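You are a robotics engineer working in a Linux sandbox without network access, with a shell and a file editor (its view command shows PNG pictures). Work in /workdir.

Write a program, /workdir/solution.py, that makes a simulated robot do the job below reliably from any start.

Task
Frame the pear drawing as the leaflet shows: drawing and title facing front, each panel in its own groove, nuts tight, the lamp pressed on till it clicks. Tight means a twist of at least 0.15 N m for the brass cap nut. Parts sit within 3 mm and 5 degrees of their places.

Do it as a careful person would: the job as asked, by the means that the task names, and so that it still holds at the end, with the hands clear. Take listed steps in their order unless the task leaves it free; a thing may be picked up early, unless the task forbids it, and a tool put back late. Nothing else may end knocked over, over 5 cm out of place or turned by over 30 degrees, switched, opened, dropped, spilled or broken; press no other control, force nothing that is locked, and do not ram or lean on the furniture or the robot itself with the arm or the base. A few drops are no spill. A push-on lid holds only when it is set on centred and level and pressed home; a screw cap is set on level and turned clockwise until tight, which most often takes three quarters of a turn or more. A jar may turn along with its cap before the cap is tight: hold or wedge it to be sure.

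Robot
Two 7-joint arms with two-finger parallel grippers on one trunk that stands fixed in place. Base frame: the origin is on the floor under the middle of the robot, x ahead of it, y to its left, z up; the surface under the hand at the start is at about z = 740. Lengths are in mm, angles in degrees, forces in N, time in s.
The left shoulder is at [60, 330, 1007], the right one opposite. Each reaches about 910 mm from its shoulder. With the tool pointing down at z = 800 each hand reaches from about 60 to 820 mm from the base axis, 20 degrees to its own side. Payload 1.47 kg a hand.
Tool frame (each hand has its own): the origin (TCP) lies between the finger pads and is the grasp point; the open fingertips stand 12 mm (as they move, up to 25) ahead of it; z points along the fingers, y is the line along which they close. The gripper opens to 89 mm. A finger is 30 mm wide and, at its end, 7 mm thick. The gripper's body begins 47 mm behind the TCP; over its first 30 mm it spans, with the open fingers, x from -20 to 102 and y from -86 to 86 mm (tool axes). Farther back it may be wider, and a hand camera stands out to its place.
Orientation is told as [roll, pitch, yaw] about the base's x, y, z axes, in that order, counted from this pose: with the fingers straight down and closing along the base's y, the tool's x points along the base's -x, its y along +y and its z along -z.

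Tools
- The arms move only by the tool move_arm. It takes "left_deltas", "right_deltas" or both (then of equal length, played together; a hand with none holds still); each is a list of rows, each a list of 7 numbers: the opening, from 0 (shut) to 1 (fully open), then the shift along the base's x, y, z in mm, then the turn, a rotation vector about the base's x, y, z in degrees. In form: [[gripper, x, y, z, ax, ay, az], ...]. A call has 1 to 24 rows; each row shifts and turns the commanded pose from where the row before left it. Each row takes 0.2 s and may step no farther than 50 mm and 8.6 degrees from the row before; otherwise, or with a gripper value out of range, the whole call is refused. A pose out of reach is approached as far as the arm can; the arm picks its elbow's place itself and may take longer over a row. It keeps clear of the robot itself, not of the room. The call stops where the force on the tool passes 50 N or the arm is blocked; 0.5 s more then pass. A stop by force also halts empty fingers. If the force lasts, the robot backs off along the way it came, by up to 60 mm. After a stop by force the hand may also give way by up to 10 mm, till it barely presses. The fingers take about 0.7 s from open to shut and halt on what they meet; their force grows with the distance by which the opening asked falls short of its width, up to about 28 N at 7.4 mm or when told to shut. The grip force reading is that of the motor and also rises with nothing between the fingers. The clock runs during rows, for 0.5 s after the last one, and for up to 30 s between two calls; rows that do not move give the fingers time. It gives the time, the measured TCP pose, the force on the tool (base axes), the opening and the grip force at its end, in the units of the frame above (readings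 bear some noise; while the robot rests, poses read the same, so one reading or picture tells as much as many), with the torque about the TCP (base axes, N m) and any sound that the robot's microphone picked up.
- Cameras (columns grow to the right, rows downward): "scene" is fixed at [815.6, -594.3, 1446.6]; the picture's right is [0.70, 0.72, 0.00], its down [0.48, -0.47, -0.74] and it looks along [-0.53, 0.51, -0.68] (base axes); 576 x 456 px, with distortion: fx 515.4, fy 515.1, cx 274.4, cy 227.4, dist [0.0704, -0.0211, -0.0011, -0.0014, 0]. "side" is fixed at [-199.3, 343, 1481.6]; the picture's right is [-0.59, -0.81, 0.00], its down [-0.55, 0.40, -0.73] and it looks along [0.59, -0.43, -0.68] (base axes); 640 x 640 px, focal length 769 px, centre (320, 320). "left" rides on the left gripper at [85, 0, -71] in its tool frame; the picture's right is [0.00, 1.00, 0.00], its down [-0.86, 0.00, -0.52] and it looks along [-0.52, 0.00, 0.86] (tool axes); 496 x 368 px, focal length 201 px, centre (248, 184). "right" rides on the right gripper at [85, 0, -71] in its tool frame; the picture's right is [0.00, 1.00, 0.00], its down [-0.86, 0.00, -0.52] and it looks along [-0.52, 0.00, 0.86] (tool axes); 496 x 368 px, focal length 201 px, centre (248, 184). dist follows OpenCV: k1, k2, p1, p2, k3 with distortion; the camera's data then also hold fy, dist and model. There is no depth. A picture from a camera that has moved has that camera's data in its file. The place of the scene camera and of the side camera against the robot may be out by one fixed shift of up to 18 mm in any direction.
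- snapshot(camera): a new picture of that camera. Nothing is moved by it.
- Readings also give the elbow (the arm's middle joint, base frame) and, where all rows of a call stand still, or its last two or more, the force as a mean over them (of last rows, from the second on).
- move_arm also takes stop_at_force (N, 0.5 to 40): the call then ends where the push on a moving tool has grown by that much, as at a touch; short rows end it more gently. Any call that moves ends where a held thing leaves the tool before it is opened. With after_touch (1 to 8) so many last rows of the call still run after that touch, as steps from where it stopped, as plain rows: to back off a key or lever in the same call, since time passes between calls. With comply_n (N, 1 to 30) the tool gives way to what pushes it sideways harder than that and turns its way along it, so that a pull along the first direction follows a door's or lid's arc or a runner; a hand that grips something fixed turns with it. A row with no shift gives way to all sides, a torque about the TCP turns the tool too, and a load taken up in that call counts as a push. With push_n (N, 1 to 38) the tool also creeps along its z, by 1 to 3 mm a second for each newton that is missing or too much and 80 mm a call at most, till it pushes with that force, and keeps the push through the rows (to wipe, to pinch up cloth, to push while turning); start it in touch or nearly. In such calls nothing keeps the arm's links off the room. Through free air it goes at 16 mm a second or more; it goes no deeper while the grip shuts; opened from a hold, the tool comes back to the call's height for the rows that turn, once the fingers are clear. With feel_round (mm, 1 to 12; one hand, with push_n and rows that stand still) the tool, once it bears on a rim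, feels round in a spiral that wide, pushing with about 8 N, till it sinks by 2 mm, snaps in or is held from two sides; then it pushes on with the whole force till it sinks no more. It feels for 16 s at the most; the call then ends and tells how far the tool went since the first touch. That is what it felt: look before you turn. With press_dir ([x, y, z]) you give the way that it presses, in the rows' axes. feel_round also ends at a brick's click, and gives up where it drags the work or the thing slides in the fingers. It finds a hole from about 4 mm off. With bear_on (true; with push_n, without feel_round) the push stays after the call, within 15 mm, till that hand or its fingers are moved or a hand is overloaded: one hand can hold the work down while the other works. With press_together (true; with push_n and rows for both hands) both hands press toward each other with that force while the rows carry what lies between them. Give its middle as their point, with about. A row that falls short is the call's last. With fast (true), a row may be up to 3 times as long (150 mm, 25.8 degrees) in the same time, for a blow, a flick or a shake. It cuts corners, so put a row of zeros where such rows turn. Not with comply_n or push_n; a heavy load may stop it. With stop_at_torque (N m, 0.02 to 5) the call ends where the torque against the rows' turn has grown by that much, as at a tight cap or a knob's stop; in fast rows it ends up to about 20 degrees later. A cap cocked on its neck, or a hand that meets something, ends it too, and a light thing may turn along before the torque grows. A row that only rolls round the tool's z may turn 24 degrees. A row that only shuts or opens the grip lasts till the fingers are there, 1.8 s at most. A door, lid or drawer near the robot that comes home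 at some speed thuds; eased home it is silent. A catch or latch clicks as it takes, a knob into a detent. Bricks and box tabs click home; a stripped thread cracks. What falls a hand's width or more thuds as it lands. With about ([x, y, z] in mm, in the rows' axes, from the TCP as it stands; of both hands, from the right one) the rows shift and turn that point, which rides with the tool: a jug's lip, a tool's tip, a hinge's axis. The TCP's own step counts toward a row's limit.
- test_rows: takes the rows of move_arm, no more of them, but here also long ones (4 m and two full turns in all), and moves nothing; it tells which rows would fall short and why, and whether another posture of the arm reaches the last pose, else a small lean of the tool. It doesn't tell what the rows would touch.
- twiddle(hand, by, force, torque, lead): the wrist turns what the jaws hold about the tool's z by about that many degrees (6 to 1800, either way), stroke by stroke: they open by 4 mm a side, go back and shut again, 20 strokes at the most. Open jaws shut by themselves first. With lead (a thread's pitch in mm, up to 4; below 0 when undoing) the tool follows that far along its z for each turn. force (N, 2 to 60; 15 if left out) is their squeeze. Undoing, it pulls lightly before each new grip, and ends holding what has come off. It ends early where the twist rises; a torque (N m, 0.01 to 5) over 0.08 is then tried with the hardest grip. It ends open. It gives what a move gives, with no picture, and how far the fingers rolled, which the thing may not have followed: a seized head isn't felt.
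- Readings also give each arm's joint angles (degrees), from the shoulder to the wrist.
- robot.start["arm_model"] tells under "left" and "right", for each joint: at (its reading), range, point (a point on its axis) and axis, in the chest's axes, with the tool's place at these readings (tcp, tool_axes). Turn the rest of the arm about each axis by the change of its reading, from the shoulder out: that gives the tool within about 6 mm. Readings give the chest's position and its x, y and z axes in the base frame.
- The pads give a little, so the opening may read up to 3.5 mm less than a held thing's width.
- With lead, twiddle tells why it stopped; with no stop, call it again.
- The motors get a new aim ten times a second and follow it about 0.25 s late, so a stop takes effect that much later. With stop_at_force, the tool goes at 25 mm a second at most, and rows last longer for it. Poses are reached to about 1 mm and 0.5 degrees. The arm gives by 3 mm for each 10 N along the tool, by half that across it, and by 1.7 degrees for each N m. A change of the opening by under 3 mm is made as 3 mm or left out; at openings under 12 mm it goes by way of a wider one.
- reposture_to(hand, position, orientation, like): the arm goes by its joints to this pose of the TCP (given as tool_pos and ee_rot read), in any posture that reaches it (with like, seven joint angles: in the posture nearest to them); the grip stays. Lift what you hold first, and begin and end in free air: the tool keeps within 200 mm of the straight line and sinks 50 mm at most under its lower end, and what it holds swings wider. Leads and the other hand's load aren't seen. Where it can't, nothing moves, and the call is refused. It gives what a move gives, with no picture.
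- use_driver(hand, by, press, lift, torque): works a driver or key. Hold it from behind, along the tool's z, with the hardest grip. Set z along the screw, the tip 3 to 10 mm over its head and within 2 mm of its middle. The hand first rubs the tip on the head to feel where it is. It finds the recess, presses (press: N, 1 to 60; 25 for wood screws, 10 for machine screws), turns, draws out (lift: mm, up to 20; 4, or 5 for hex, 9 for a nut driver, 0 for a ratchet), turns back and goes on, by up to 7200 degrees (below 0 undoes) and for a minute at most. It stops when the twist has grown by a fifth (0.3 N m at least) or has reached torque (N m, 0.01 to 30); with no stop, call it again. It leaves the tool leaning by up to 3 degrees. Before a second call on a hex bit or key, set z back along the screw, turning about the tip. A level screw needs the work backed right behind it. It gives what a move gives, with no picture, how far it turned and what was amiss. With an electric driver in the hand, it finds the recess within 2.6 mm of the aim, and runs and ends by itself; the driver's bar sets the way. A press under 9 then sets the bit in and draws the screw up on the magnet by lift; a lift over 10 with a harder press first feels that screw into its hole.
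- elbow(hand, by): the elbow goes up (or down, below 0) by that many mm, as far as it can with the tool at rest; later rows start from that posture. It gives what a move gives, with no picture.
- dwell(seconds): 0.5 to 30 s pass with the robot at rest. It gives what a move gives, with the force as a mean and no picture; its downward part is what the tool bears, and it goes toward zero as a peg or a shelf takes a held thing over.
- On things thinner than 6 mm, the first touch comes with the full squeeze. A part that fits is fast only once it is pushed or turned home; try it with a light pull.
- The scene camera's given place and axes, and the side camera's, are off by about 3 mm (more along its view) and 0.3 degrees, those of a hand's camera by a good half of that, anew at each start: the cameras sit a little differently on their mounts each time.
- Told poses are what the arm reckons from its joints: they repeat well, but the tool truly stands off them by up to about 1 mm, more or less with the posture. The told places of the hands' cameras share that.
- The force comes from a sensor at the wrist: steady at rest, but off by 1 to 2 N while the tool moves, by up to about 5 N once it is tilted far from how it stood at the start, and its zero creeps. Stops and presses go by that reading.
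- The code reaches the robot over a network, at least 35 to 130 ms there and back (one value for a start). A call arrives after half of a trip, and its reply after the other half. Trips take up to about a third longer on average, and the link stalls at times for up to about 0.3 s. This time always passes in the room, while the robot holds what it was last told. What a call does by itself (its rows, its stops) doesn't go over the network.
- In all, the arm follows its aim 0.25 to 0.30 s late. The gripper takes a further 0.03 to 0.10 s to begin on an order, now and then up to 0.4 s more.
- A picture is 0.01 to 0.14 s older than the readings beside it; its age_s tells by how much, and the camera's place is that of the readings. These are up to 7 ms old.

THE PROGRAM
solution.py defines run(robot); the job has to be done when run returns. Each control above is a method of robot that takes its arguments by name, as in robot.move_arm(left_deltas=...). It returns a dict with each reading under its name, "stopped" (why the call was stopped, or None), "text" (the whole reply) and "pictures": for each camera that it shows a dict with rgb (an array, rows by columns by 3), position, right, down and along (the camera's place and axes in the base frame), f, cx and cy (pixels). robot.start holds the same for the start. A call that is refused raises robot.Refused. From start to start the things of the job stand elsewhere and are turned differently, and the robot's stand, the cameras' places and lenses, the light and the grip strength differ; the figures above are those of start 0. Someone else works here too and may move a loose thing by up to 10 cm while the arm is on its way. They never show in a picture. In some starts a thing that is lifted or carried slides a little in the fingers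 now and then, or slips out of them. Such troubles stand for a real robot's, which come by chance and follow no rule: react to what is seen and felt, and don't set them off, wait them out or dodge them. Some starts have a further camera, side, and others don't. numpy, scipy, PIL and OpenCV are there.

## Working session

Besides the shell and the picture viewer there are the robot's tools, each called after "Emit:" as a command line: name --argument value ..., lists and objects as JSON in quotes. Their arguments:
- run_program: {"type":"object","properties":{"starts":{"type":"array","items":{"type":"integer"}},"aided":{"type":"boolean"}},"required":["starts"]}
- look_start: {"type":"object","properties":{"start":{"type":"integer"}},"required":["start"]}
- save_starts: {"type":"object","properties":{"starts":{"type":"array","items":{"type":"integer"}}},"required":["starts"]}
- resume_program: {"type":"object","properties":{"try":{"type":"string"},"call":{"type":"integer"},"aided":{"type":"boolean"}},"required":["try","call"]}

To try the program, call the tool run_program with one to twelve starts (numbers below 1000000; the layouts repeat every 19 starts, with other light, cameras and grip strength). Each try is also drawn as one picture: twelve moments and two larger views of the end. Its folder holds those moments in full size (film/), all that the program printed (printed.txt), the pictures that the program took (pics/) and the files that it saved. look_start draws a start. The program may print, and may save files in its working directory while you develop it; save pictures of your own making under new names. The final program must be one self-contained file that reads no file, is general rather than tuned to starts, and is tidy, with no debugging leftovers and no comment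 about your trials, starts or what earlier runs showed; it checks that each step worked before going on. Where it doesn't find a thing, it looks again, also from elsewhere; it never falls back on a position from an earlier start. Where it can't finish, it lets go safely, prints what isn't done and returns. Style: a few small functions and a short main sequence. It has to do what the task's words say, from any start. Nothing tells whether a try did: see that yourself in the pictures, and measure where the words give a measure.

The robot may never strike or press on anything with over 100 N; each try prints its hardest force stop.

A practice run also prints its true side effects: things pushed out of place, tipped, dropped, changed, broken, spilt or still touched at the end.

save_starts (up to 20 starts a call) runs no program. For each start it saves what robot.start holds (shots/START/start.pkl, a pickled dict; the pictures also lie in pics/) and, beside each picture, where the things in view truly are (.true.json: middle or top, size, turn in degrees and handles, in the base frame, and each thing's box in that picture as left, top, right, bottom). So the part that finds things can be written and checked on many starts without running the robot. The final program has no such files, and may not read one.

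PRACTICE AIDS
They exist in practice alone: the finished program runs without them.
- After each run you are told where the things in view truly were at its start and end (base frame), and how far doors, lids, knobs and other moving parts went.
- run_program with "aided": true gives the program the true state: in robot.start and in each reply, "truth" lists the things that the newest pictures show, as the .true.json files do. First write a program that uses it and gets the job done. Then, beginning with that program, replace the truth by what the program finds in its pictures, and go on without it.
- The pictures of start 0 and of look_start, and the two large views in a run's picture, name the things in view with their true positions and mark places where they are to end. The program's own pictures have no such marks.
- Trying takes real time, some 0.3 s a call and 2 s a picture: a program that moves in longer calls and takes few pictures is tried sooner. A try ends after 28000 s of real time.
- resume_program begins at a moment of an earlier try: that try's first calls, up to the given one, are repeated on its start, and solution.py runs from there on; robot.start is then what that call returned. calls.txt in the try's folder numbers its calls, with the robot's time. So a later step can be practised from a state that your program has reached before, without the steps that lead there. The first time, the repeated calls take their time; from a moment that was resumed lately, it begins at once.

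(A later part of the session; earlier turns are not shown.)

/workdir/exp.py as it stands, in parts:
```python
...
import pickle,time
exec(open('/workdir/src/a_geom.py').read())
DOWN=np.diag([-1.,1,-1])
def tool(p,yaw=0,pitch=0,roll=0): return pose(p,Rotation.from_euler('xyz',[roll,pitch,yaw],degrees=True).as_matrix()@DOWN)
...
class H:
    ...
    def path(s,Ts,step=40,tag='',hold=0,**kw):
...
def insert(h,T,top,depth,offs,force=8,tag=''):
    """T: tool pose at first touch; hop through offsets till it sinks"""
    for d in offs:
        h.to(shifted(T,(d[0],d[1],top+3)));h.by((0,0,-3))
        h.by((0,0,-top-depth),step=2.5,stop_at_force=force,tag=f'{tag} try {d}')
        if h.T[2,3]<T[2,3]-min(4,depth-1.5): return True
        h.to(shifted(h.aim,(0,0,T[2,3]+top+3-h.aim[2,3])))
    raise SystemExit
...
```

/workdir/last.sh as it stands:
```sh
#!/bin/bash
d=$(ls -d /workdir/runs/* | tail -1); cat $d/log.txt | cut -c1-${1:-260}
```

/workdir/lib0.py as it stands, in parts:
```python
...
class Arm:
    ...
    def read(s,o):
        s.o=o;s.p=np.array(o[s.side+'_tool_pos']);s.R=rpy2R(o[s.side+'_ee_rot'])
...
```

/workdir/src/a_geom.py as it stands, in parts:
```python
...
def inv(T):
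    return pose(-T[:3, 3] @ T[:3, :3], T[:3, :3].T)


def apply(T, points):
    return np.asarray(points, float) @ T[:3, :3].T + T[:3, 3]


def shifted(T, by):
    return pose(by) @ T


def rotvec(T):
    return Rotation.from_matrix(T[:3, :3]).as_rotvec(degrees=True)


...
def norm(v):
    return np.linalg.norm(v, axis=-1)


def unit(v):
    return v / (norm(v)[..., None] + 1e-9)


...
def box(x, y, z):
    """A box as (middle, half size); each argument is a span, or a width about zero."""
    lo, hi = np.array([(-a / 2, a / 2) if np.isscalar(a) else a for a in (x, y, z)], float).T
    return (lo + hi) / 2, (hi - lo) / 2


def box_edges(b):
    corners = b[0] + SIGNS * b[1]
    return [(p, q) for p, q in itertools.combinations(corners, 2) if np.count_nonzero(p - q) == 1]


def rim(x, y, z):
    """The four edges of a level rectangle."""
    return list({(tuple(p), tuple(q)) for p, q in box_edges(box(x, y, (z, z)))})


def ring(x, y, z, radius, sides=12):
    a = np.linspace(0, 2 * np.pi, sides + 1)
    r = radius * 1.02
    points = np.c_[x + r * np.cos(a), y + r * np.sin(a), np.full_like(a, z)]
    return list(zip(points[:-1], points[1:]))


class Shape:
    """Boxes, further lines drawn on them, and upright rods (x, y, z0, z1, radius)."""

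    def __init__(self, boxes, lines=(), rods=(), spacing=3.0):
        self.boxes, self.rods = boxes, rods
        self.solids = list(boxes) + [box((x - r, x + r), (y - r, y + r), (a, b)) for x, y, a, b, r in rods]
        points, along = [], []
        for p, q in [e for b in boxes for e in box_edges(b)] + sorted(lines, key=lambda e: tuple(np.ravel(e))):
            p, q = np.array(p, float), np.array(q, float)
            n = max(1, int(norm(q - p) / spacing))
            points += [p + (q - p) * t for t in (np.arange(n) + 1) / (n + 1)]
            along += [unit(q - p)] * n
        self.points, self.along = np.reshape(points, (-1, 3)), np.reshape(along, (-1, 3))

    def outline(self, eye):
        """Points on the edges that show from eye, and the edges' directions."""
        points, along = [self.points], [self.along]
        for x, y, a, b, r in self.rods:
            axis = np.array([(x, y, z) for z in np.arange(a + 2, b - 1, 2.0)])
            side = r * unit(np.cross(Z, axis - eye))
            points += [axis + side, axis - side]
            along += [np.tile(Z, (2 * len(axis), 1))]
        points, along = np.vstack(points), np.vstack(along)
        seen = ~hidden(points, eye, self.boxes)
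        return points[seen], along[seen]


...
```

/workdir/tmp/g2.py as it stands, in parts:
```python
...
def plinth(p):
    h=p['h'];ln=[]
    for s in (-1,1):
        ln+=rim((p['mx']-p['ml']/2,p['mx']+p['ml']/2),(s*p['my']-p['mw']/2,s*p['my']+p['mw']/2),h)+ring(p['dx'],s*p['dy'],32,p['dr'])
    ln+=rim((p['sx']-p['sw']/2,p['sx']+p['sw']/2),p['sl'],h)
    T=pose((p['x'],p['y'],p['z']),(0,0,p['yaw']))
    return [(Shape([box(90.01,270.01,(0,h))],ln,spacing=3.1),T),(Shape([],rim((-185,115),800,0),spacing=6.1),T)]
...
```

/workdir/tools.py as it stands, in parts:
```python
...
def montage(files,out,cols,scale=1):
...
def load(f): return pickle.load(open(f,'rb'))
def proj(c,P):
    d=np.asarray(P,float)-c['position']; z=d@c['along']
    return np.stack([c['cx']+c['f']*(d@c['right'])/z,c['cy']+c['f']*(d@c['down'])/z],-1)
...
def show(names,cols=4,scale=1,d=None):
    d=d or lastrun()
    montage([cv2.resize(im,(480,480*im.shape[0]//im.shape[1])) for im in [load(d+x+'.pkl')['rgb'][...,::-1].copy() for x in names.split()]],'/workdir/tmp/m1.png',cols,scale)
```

Emit:
resume_program --try "010_start16" --call 88

```text
start 16: the program ran to its end; ended at 138 s after 22 calls; force stops 0; side effects: frame right is still touched; picture: runs/011_start16/film.png
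truly, at the start (base frame, mm): short bottom rail middle [249.0, 25.0, 754.0], turned -80.0 degrees; grooved post middle [465.0, -255.0, 853.0], turned -90.0 degrees; grooved post middle [477.0, -373.0, 766.0], turned -92.0 degrees; clear pane middle [423.0, 240.0, 824.0], turned -90.0 degrees; window mount middle [337.0, 240.0, 824.0], turned -90.0 degrees; pear drawing middle [378.0, 240.0, 824.0], turned -90.0 degrees; backing board middle [468.0, 240.0, 824.0], turned -90.0 degrees; long top rail middle [234.0, -264.0, 767.0], turned 107.0 degrees; lamp arm middle [455.0, -400.0, 778.0], turned -90.0 degrees; title plate middle [260.0, 245.0, 763.0], turned -90.0 degrees; brass cap nut middle [389.0, -245.0, 756.0], turned 150.0 degrees; brass cap nut middle [370.0, -305.0, 756.0], turned -90.0 degrees; picture lamp middle [322.0, -363.0, 754.0], turned 91.0 degrees; frame plinth middle [400.0, -45.0, 762.0], turned -90.0 degrees; green parts board middle [365.0, -45.0, 758.0], turned -90.0 degrees; framing leaflet middle [687.0, -81.0, 873.0], turned -89.0 degrees
truly, at the end (base frame, mm): short bottom rail middle [405.0, -45.0, 776.0], turned -90.0 degrees; grooved post middle [405.0, -151.0, 857.0], turned 90.0 degrees; grooved post middle [412.0, 62.0, 878.0], turned -90.0 degrees; clear pane middle [423.0, 240.0, 824.0], turned -90.0 degrees; window mount middle [337.0, 240.0, 824.0], turned -90.0 degrees; pear drawing middle [378.0, 240.0, 824.0], turned -90.0 degrees; backing board middle [468.0, 240.0, 824.0], turned -90.0 degrees; long top rail middle [234.0, -264.0, 767.0], turned 107.0 degrees; lamp arm middle [455.0, -400.0, 778.0], turned -90.0 degrees; title plate middle [260.0, 245.0, 763.0], turned -90.0 degrees; brass cap nut middle [389.0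, -245.0, 756.0], turned 150.0 degrees; brass cap nut middle [370.0, -305.0, 756.0], turned -90.0 degrees; picture lamp middle [322.0, -363.0, 754.0], turned 91.0 degrees; green parts board middle [365.0, -45.0, 758.0], turned -90.0 degrees; frame plinth middle [400.0, -45.0, 762.0], turned -90.0 degrees; framing leaflet middle [687.0, -81.0, 873.0], turned -89.0 degrees
```

```bash
cd /workdir; ./last.sh 200; python3 -c "
from tools import *
show('c0 d0 e0 f0 g0 d3 e3 g3',4)"
```

```text
r post2 try (0, 0) aim [386.8, 61.2, 913.0] at [386.8, 62.0, 913.0] [0.1, -47.5, -0.2] F [-0.1, 0.3, 0.8] M [-0.02, 0.08, -0.02] w 22.0 27.8 TOUCH row 6  {}
r post2 try (-2, 0) aim [384.8, 61.2, 912.9] at [385.3, 62.2, 912.9] [-0.1, -47.5, -0.1] F [0.2, -0.1, 0.9] M [-0.03, 0.1, -0.01] w 22.0 27.8 TOUCH row 6  {}
r post2 try (2, 0) aim [388.8, 61.2, 913.2] at [388.9, 61.9, 913.2] [-0.1, -47.5, -0.1] F [0.1, -0.5, 1.2] M [-0.03, 0.1, 0.01] w 22.0 27.6 TOUCH row 6  {}
r post2 try (-4, 0) aim [382.8, 61.2, 912.6] at [383.0, 62.3, 912.6] [-0.1, -47.5, -0.1] F [-0.1, -0.3, 1.3] M [-0.08, 0.1, -0.03] w 22.0 28.1 TOUCH row 6  {}
r post2 try (4, 0) aim [390.8, 61.2, 913.2] at [391.1, 62.3, 913.2] [-0.1, -47.5, -0.1] F [-0.1, -0.4, 0.4] M [-0.03, 0.08, 0.02] w 22.0 28.1 TOUCH row 6  {}Traceback (most recent call last):
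  File "<string>", line 3, in <module>
    show('c0 d0 e0 f0 g0 d3 e3 g3',4)
    ~~~~^^^^^^^^^^^^^^^^^^^^^^^^^^^^^
  File "/workdir/tools.py", line 37, in show
    montage([cv2.resize(im,(480,480*im.shape[0]//im.shape[1])) for im in [load(d+x+'.pkl')['rgb'][...,::-1].copy() for x in names.split()]],'/workdir/tmp/m1.png',cols,scale)
                                                                          ~~~~^^^^^^^^^^^^
  File "/workdir/tools.py", line 17, in load
    def load(f): return pickle.load(open(f,'rb'))
                                    ~~~~^^^^^^^^
FileNotFoundError: [Errno 2] No such file or directory: '/workdir/runs/011_start16/d0.pkl'
```

View /workdir/tmp/m1.png

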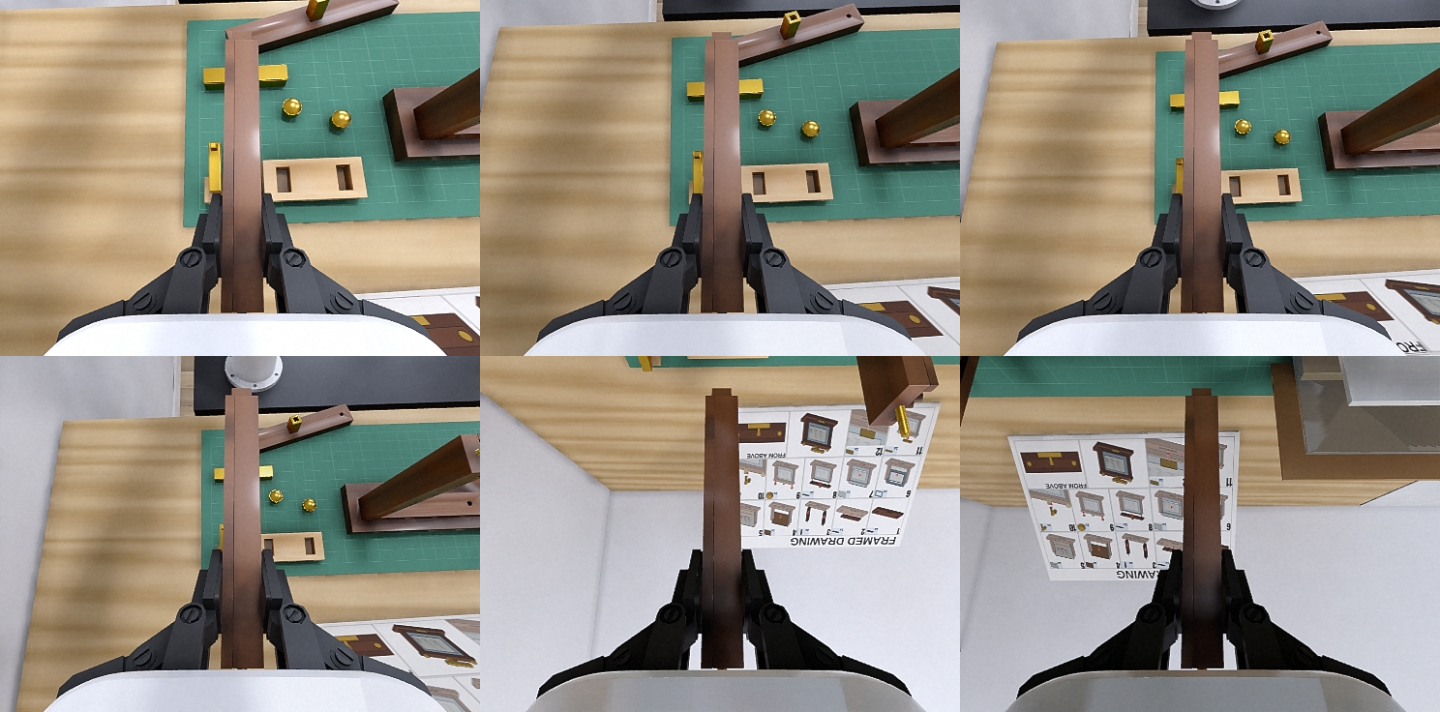

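```bash
cd /workdir
python3 - <<'E'
s=open('/workdir/src/a_geom.py').read()
s=s[:s.index('class Shape:')]
s+='''class Solids:
    """Placed boxes, for sight lines and clearances; made from pairs (pose, boxes)."""

    def __init__(self, placed):
        rows = [(T[:3, :3], apply(T, middle), half) for T, boxes in placed for middle, half in boxes]
        self.axes = np.reshape([r[0] for r in rows], (-1, 3, 3))
        self.middle = np.reshape([r[1] for r in rows], (-1, 1, 3))
        self.half = np.reshape([r[2] for r in rows], (-1, 1, 3))

    def distance(self, points, reach=60.0):
        """How far each point is from the nearest box (below 0 inside), up to reach."""
        spread = np.abs(self.axes) @ self.half.transpose(0, 2, 1)
        near = ((self.middle[:, 0] - spread[..., 0] < points.max(0) + reach)
                & (self.middle[:, 0] + spread[..., 0] > points.min(0) - reach)).all(1)
        out = np.abs((points - self.middle[near]) @ self.axes[near]) - self.half[near]
        worst = np.maximum(np.maximum(out[..., 0], out[..., 1]), out[..., 2])
        return np.where(worst < 0, worst, np.sqrt((np.maximum(out, 0) ** 2).sum(2))).min(0, initial=reach)

    def hide(self, points, eye, grow=-0.15):
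        """Which of the points lie behind a box, seen from eye."""
        start = (points - self.middle) @ self.axes
        ray = (eye - points) @ self.axes + 1e-9
        a, b = (-self.half - grow - start) / ray, (self.half + grow - start) / ray
        lo, hi = np.minimum(a, b), np.maximum(a, b)
        enter = np.maximum(np.maximum(lo[..., 0], lo[..., 1]), lo[..., 2])
        leave = np.minimum(np.minimum(hi[..., 0], hi[..., 1]), hi[..., 2])
        return ((enter < leave) & (leave > 0) & (enter < 1)).any(0)


def skin(boxes, spacing):
    """Points all over the faces of the boxes."""
    points = []
    for middle, half in boxes:
        grid = np.stack(np.meshgrid(*[np.linspace(-1, 1, int(2 * h / spacing) + 2) for h in half]), -1)
        grid = grid.reshape(-1, 3)
        points.append(middle + half * grid[np.abs(grid).max(1) > 0.999])
    return np.vstack(points)


class Shape:
    """Boxes, further lines drawn on them, and upright rods (x, y, z0, z1, radius)."""

    def __init__(self, boxes, lines=(), rods=(), spacing=3.0):
        self.rods = rods
        self.boxes = list(boxes) + [box((x - r, x + r), (y - r, y + r), (a, b)) for x, y, a, b, r in rods]
        self.body = Solids([(pose(), boxes)])
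        self.skin = skin(self.boxes, 10)
        points, along = [], []
        for p, q in np.array([e for b in boxes for e in box_edges(b)] + list(lines), float):
            n = max(1, int(norm(q - p) / spacing))
            points += [p + (q - p) * t for t in (np.arange(n) + 1) / (n + 1)]
            along += [unit(q - p)] * n
        self.points, self.along = np.array(points), np.array(along)

    def outline(self, eye):
        """Points on the edges that show from eye, and the edges' directions."""
        points, along = [self.points], [self.along]
        for x, y, a, b, r in self.rods:
            axis = np.array([(x, y, z) for z in np.arange(a + 2, b - 1, 2.0)])
            side = r * unit(np.cross(Z, axis - eye))
            points += [axis + side, axis - side]
            along += [np.tile(Z, (2 * len(axis), 1))]
        points, along = np.vstack(points), np.vstack(along)
        seen = ~self.body.hide(points, eye)
        return points[seen], along[seen]
'''
s=s.replace("return list({(tuple(p), tuple(q)) for p, q in box_edges(box(x, y, (z, z)))})","return [(p, q) for p, q in box_edges(box(x, y, (z - 1, z))) if min(p[2], q[2]) > z - 0.5]")
open('/workdir/src/a_geom.py','w').write(s)
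E
cat > src/b_kit.py <<'E'


# ---------------------------------------------------------------- the kit

def span(middle, width):
    return middle - width / 2, middle + width / 2


# The plinth's frame (middle of its underside, x toward the back) is the frame of the whole board.
PLINTH = Shape([box(90, 270, (0, 22))],
               rim(span(5, 28), span(106, 14), 22) + rim(span(5, 28), span(-106, 14), 22)
               + rim(span(-31, 4), 61, 22) + ring(5, 60, 32, 4) + ring(5, -60, 32, 4),
               [(5, 60, 22, 32, 4), (5, -60, 22, 32, 4)])
MAT = Shape([box((-185, 115), 800, (-6, 0))], spacing=8)
SHORT_RAIL = Shape([box(40, 189, (0, 16))], ring(0, 60, 16, 4.3) + ring(0, -60, 16, 4.3))
LONG_RAIL = Shape([box(40, 248, (0, 16)), box(18, 18, (16, 42))], ring(0, 106, 16, 3.2) + ring(0, -106, 16, 3.2))
# A post stands on its tenon, with its grooves toward +y.
GROOVES = (11.25, 3.75, -3.75, -11.25)
POST = Shape([box(40, 22, (14, 178)), box(27.4, 13.4, (0, 14))], ring(0, 0, 206, 2.2, 6), [(0, 0, 178, 206, 2.5)])
PANEL = Shape([box(3, 200, (0, 148))])
TITLE = Shape([box(3, 60, (0, 26))], spacing=1.5)
LAMP_ARM = Shape([box((-45, 6), 11.5, (37, 49)), box(8, 8, (0, 37)), box(span(-39, 6), 6, (49, 57))], spacing=1.5)
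LAMP = Shape([box(22, 110, (0, 16))], spacing=2)
NUT = Shape([], ring(0, 0, 12, 11.8, 24), [(0, 0, 0, 12, 11.8)])


# ---------------------------------------------------------------- the gripper (tool frame)

def fingertip(width):
    """How far the fingertips stand ahead of the TCP."""
    return np.sqrt(55 ** 2 - (width / 2 - 9) ** 2) - 30


def gripper_boxes(width):
    w, tip = width / 2, fingertip(width)
    boxes = [box(54, 104, (-90, -47)), box(76, 104, (-150, -90)), box((-58, -30), 34, (-130, -88))]
    for y0, y1, x, z in [(w, w + 7, 30, (tip - 38, tip)), (w + 7, w + 12, 18, (tip - 38, tip - 7)),
                         (w + 2, w + 23, 34, (tip - 54, tip - 36)), (w + 5, w + 34, 30, (tip - 68, tip - 52)),
                         (w + 10, w / 2 + 64, 24, (-92, tip - 66))]:
        boxes += [box(x, (y0, y1), z), box(x, (-y1, -y0), z)]
    return boxes


CAMERA_BOXES = [box((70, 108), 30, (-108, -64)), box((36, 72), 14, (-138, -98))]
CAMERA = pose((85, 0, -71), np.c_[Y, unit(np.array([-0.857, 0, -0.515])), unit(np.array([-0.515, 0, 0.857]))])
E
cat > src/c_vision.py <<'E'


# ---------------------------------------------------------------- fitting shapes to pictures

class View:
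    """A picture of a hand's camera. Its pose is the told one, put right by the hand's mount."""

    def __init__(self, picture, hand):
        axes = np.c_[picture["right"], picture["down"], picture["along"]]
        self.told = pose(picture["position"], Rotation.from_matrix(axes).as_matrix())
        self.hand, self.tool, self.width = hand, hand.pose.copy(), hand.width
        self.f, self.centre = picture["f"], np.array([picture["cx"], picture["cy"]]) - 0.5
        self.image = cv2.GaussianBlur(picture["rgb"].astype(np.float32), (0, 0), 0.6)
        self.size = np.array(self.image.shape[1::-1])
        self.gripper = Solids([(self.tool, gripper_boxes(self.width))])

    @property
    def pose(self):
        return self.told @ self.hand.mount

    def pixel(self, points):
        """Pixels of points given in the camera's frame."""
        return self.centre + self.f * points[..., :2] / np.maximum(points[..., 2:], 1)

    def project(self, points):
        return self.pixel(apply(inv(self.pose), points))

    def inside(self, pixels, margin=3):
        return ((pixels > margin) & (pixels < self.size - 1 - margin)).all(-1)

    def shows(self, points, blockers=None):
        eye = self.pose[:3, 3]
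        ok = self.inside(self.project(points)) & ~self.gripper.hide(points, eye, 1.5)
        return ok & ~blockers.hide(points, eye, 0.5) if blockers else ok

    def edges(self, shape, T, blockers=None):
        """The shape's edge points that show here (base frame), their pixels, and the edges' normals."""
        points, along = shape.outline(apply(inv(T), self.pose[:3, 3]))
        points, along = apply(T, points), along @ T[:3, :3].T
        ok = self.shows(points, blockers)
        pixels = self.project(points[ok])
        tangent = unit(self.project(points[ok] + along[ok]) - pixels)
        return points[ok], pixels, tangent[:, ::-1] * (1, -1)

    def steps(self, pixels, normals, reach):
        """How far along each normal the picture's nearest clear edge lies, and a weight for its contrast."""
        if not len(pixels):
            return np.zeros(0), np.zeros(0)
        at = np.arange(-reach - 1.5, reach + 1.6, 0.5)
        line = pixels[:, None] + at[:, None] * normals[:, None]
        tangent = normals[:, None, ::-1] * (1, -1)
        colour = sum(cv2.remap(self.image, (line + k * tangent).astype(np.float32), None, cv2.INTER_LINEAR,
                               borderMode=cv2.BORDER_REPLICATE) for k in (-1.2, 0, 1.2)) / 3
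        slope = norm(colour[:, 2:] - colour[:, :-2]) / np.sqrt(colour[:, 1:-1].mean(2) / 100 + 0.1)
        before, here, after, at = slope[:, :-2], slope[:, 1:-1], slope[:, 2:], at[2:-2]
        peak = (here >= before) & (here >= after)
        best = np.arange(len(here)), np.argmax(peak * np.sqrt(here) * np.exp(-(at / reach) ** 2), 1)
        a, b, c = before[best], here[best], after[best]
        offset = at[best[1]] + np.clip(0.25 * (a - c) / np.minimum(a - 2 * b + c, -1e-6), -0.5, 0.5)
        return offset, peak[best] * np.clip((b - 3) / 10, 0, 1)

    def pull(self, points, normals):
        """How the pixels move along the normals as the points move (per mm, base axes)."""
        R = self.pose[:3, :3]
        p = (points - self.pose[:3, 3]) @ R
        return self.f / p[:, 2:] * np.c_[normals, -(normals * p[:, :2]).sum(1) / p[:, 2]] @ R.T


def twist_rows(points, pull, frame):
    """The pulls per mm of shift and per degree of turn, in the axes of frame and about its origin."""
    R = frame[:3, :3]
    return np.c_[pull @ R, np.radians(np.cross(points - frame[:3, 3], pull) @ R)]


def robust_step(rows, offsets, weights, reach, sigma, so_far):
    """The least-squares step that closes the offsets, outliers faded, with a prior of sigma on the total."""
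    step, stiffness = np.zeros(rows.shape[1]), np.asarray(sigma, float) ** -2.0
    for spread in (0.8, 0.5, 0.35, 0.25, 0.25):
        w = weights / (1 + ((offsets - rows @ step) / (spread * reach)) ** 2) ** 2 / (0.6 * reach) ** 2
        step = np.linalg.solve(rows.T @ (rows * w[:, None]) + np.diag(stiffness),
                               rows.T @ (w * offsets) - stiffness * so_far)
    return step


def moved(T, frame, twist):
    return frame @ pose(twist[:3], twist[3:]) @ inv(frame) @ T


def fit(shape, T, views, sigma, frame=None, blockers=None, reaches=(5, 3, 2, 1.5, 1.5)):
    """The pose near T at which the shape's edges lie on those of the pictures.

    sigma tells how far it may shift and turn in the axes of frame (the base's, at the shape's middle)."""
    frame = pose(apply(T, shape.points.mean(0))) if frame is None else frame
    twist = np.zeros(6)
    for reach in reaches:
        found = []
        for view in views:
            points, pixels, normals = view.edges(shape, moved(T, frame, twist), blockers)
            found.append((twist_rows(points, view.pull(points, normals), frame), *view.steps(pixels, normals, reach)))
        twist += robust_step(*map(np.concatenate, zip(*found)), reach, sigma, twist)
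    return moved(T, frame, twist)


def support(shape, T, views, blockers=None):
    """The share of the shape's visible edge points that lie on an edge of the pictures, and their number."""
    hits = []
    for view in views:
        offset, weight = view.steps(*view.edges(shape, T, blockers)[1:], 1.5)
        hits.append(weight * np.exp(-(offset / 0.9) ** 2))
    hits = np.concatenate(hits)
    return hits.sum() / (len(hits) + 10), len(hits)


def calibrate(board, views, blockers, reaches=(5, 3, 2, 1.5, 1.5)):
    """Finds the board's pose and how each camera truly sits on its hand, from the mat and the plinth."""
    hands = list(dict.fromkeys(view.hand for view in views))
    sigma = [20, 20, 1, 0.02, 0.02, 2] + [1.5, 1.5, 1.5, 0.2, 0.2, 0.2] * len(hands) + [0.3] * 3 * len(views)
    total, start = np.zeros(len(sigma)), board
    for hand in hands:
        hand.mount = pose()
    for reach in reaches:
        found = []
        for (k, view), shape in itertools.product(enumerate(views), (MAT, PLINTH)):
            own, slack = 6 + 6 * hands.index(view.hand), 6 + 6 * len(hands) + 3 * k
            points, pixels, normals = view.edges(shape, shifted(board, total[slack:slack + 3]), blockers)
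            pull, rows = view.pull(points, normals), np.zeros((len(points), len(sigma)))
            rows[:, :6] = twist_rows(points, pull, start)
            rows[:, own:own + 6] = -twist_rows(points, pull, view.pose)
            rows[:, slack:slack + 3] = pull
            found.append((rows, *view.steps(pixels, normals, reach)))
        total += robust_step(*map(np.concatenate, zip(*found)), reach, sigma, total)
        board = moved(start, start, total[:6])
        for k, hand in enumerate(hands):
            hand.mount = pose(total[6 + 6 * k:9 + 6 * k], total[9 + 6 * k:12 + 6 * k])
    return board
E
cat > dev.py <<'E'
import sys,glob,pickle
sys.path.insert(0,'/workdir')
for _f in sorted(glob.glob('/workdir/src/*.py')): exec(compile(open(_f).read(),_f,'exec'))
from tools import load,montage,truth,lastrun
np.set_printoptions(precision=2,suppress=True,linewidth=200)
class FakeHand:
    def __init__(s,side='right'): s.mount=pose();s.side=side
def mkview(c,h):
    h.pose=c['tcp'];h.width=c['w'];return View(c,h)
def overlay(v,items,s=2,blockers=None,crop=None):
    im=cv2.resize(np.clip(v.image[...,::-1],0,255).astype(np.uint8),None,fx=s,fy=s,interpolation=cv2.INTER_CUBIC)
    cols=[(255,255,0),(255,0,255),(0,255,255),(0,0,255),(255,100,0),(255,255,255)]
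    for k,(sh,T) in enumerate(items):
        for x,y in (v.edges(sh,T,blockers)[1]+.5)*s-.5: cv2.circle(im,(int(x+.5),int(y+.5)),0 if s<3 else 1,cols[k%6],-1)
    return im if crop is None else im[crop[1]*s:crop[3]*s,crop[0]*s:crop[2]*s]
def pr(T): return np.r_[T[:3,3],rotvec(T)].round(2).tolist()
E
cat > tmp/t1.py <<'E'
exec(open('/workdir/dev.py').read())
h=FakeHand()
vs=[mkview(load('runs/'+f+'.pkl'),h) for f in '007_start16/r0 007_start16/r1 007_start16/r4 007_start16/p0 007_start16/p1 007_start16/p2 009_start16/a1 009_start16/b0 010_start16/u4 011_start16/c0'.split()]
B=calibrate(pose((400,-45,746)),vs,None);print(pr(B),pr(h.mount))
for v in vs: print(np.array(pr(fit(PLINTH,B,[v],[1,1,1,.02,.02,.02])))[:3]-B[:3,3],support(PLINTH,B,[v]),np.array(pr(inv(v.tool)@v.pose))[:3])
v=vs[-1];T0=pose(v.tool[:3,3]+(18.2,-.2,-41.6-103),(0,0,180))
T=fit(POST,T0,[v],[5,1,5,1,3,1],v.tool);print(pr(T@pose(turn=(0,0,180))),support(POST,T,[v]))
Bv=fit(PLINTH,B,[v],[1,1,1,.02,.02,.02],blockers=Solids([(T,POST.boxes)]));print(pr(Bv))
montage([overlay(v,[(POST,T),(PLINTH,Bv)],3,crop=(90,0,400,260)),overlay(vs[2],[(MAT,B),(PLINTH,B)],2)],'tmp/m1.png',2)
E
python3 tmp/t1.py
```

```text
[399.84, -44.66, 745.7, 0.01, -0.01, -0.03] [0.03, 2.39, -3.12, 0.05, 0.01, 0.09]
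[ 0.22 -0.57 -0.43] (np.float64(0.6241139054478874), 302) [ 84.41  -1.52 -74.05]
[0.56 0.12 0.31] (np.float64(0.46070539656501613), 240) [ 84.83  -1.04 -73.95]
[-0.03  0.23  0.23] (np.float64(0.7753607011100018), 311) [ 84.58  -0.98 -73.86]
[-0.17  0.3   0.18] (np.float64(0.7133526947438871), 138) [ 84.78  -1.4  -74.05]
[-0.7  -0.07 -0.54] (np.float64(0.6314149765729218), 117) [ 84.59  -1.47 -73.86]
[ 0.08  0.33 -0.38] (np.float64(0.666160604793847), 129) [ 84.86  -1.2  -74.3 ]
[-0.05  0.52  0.33] (np.float64(0.6923688294348863), 418) [ 84.98  -1.44 -73.71]
[-0.19 -0.02 -0.11] (np.float64(0.6587414496442217), 135) [ 84.82  -1.29 -73.46]
[-0.63 -0.45  0.03] (np.float64(0.4869598157798187), 415) [ 84.71  -1.6  -73.62]
[-0.03  0.02 -0.23] (np.float64(0.5409615195953923), 177) [ 84.82  -1.06 -74.  ]
[412.43, 61.73, 778.28, -0.0, -1.43, -0.02] (np.float64(0.7023440669570986), 101)
[399.78, -44.66, 745.5, 0.02, -0.01, -0.03]
```

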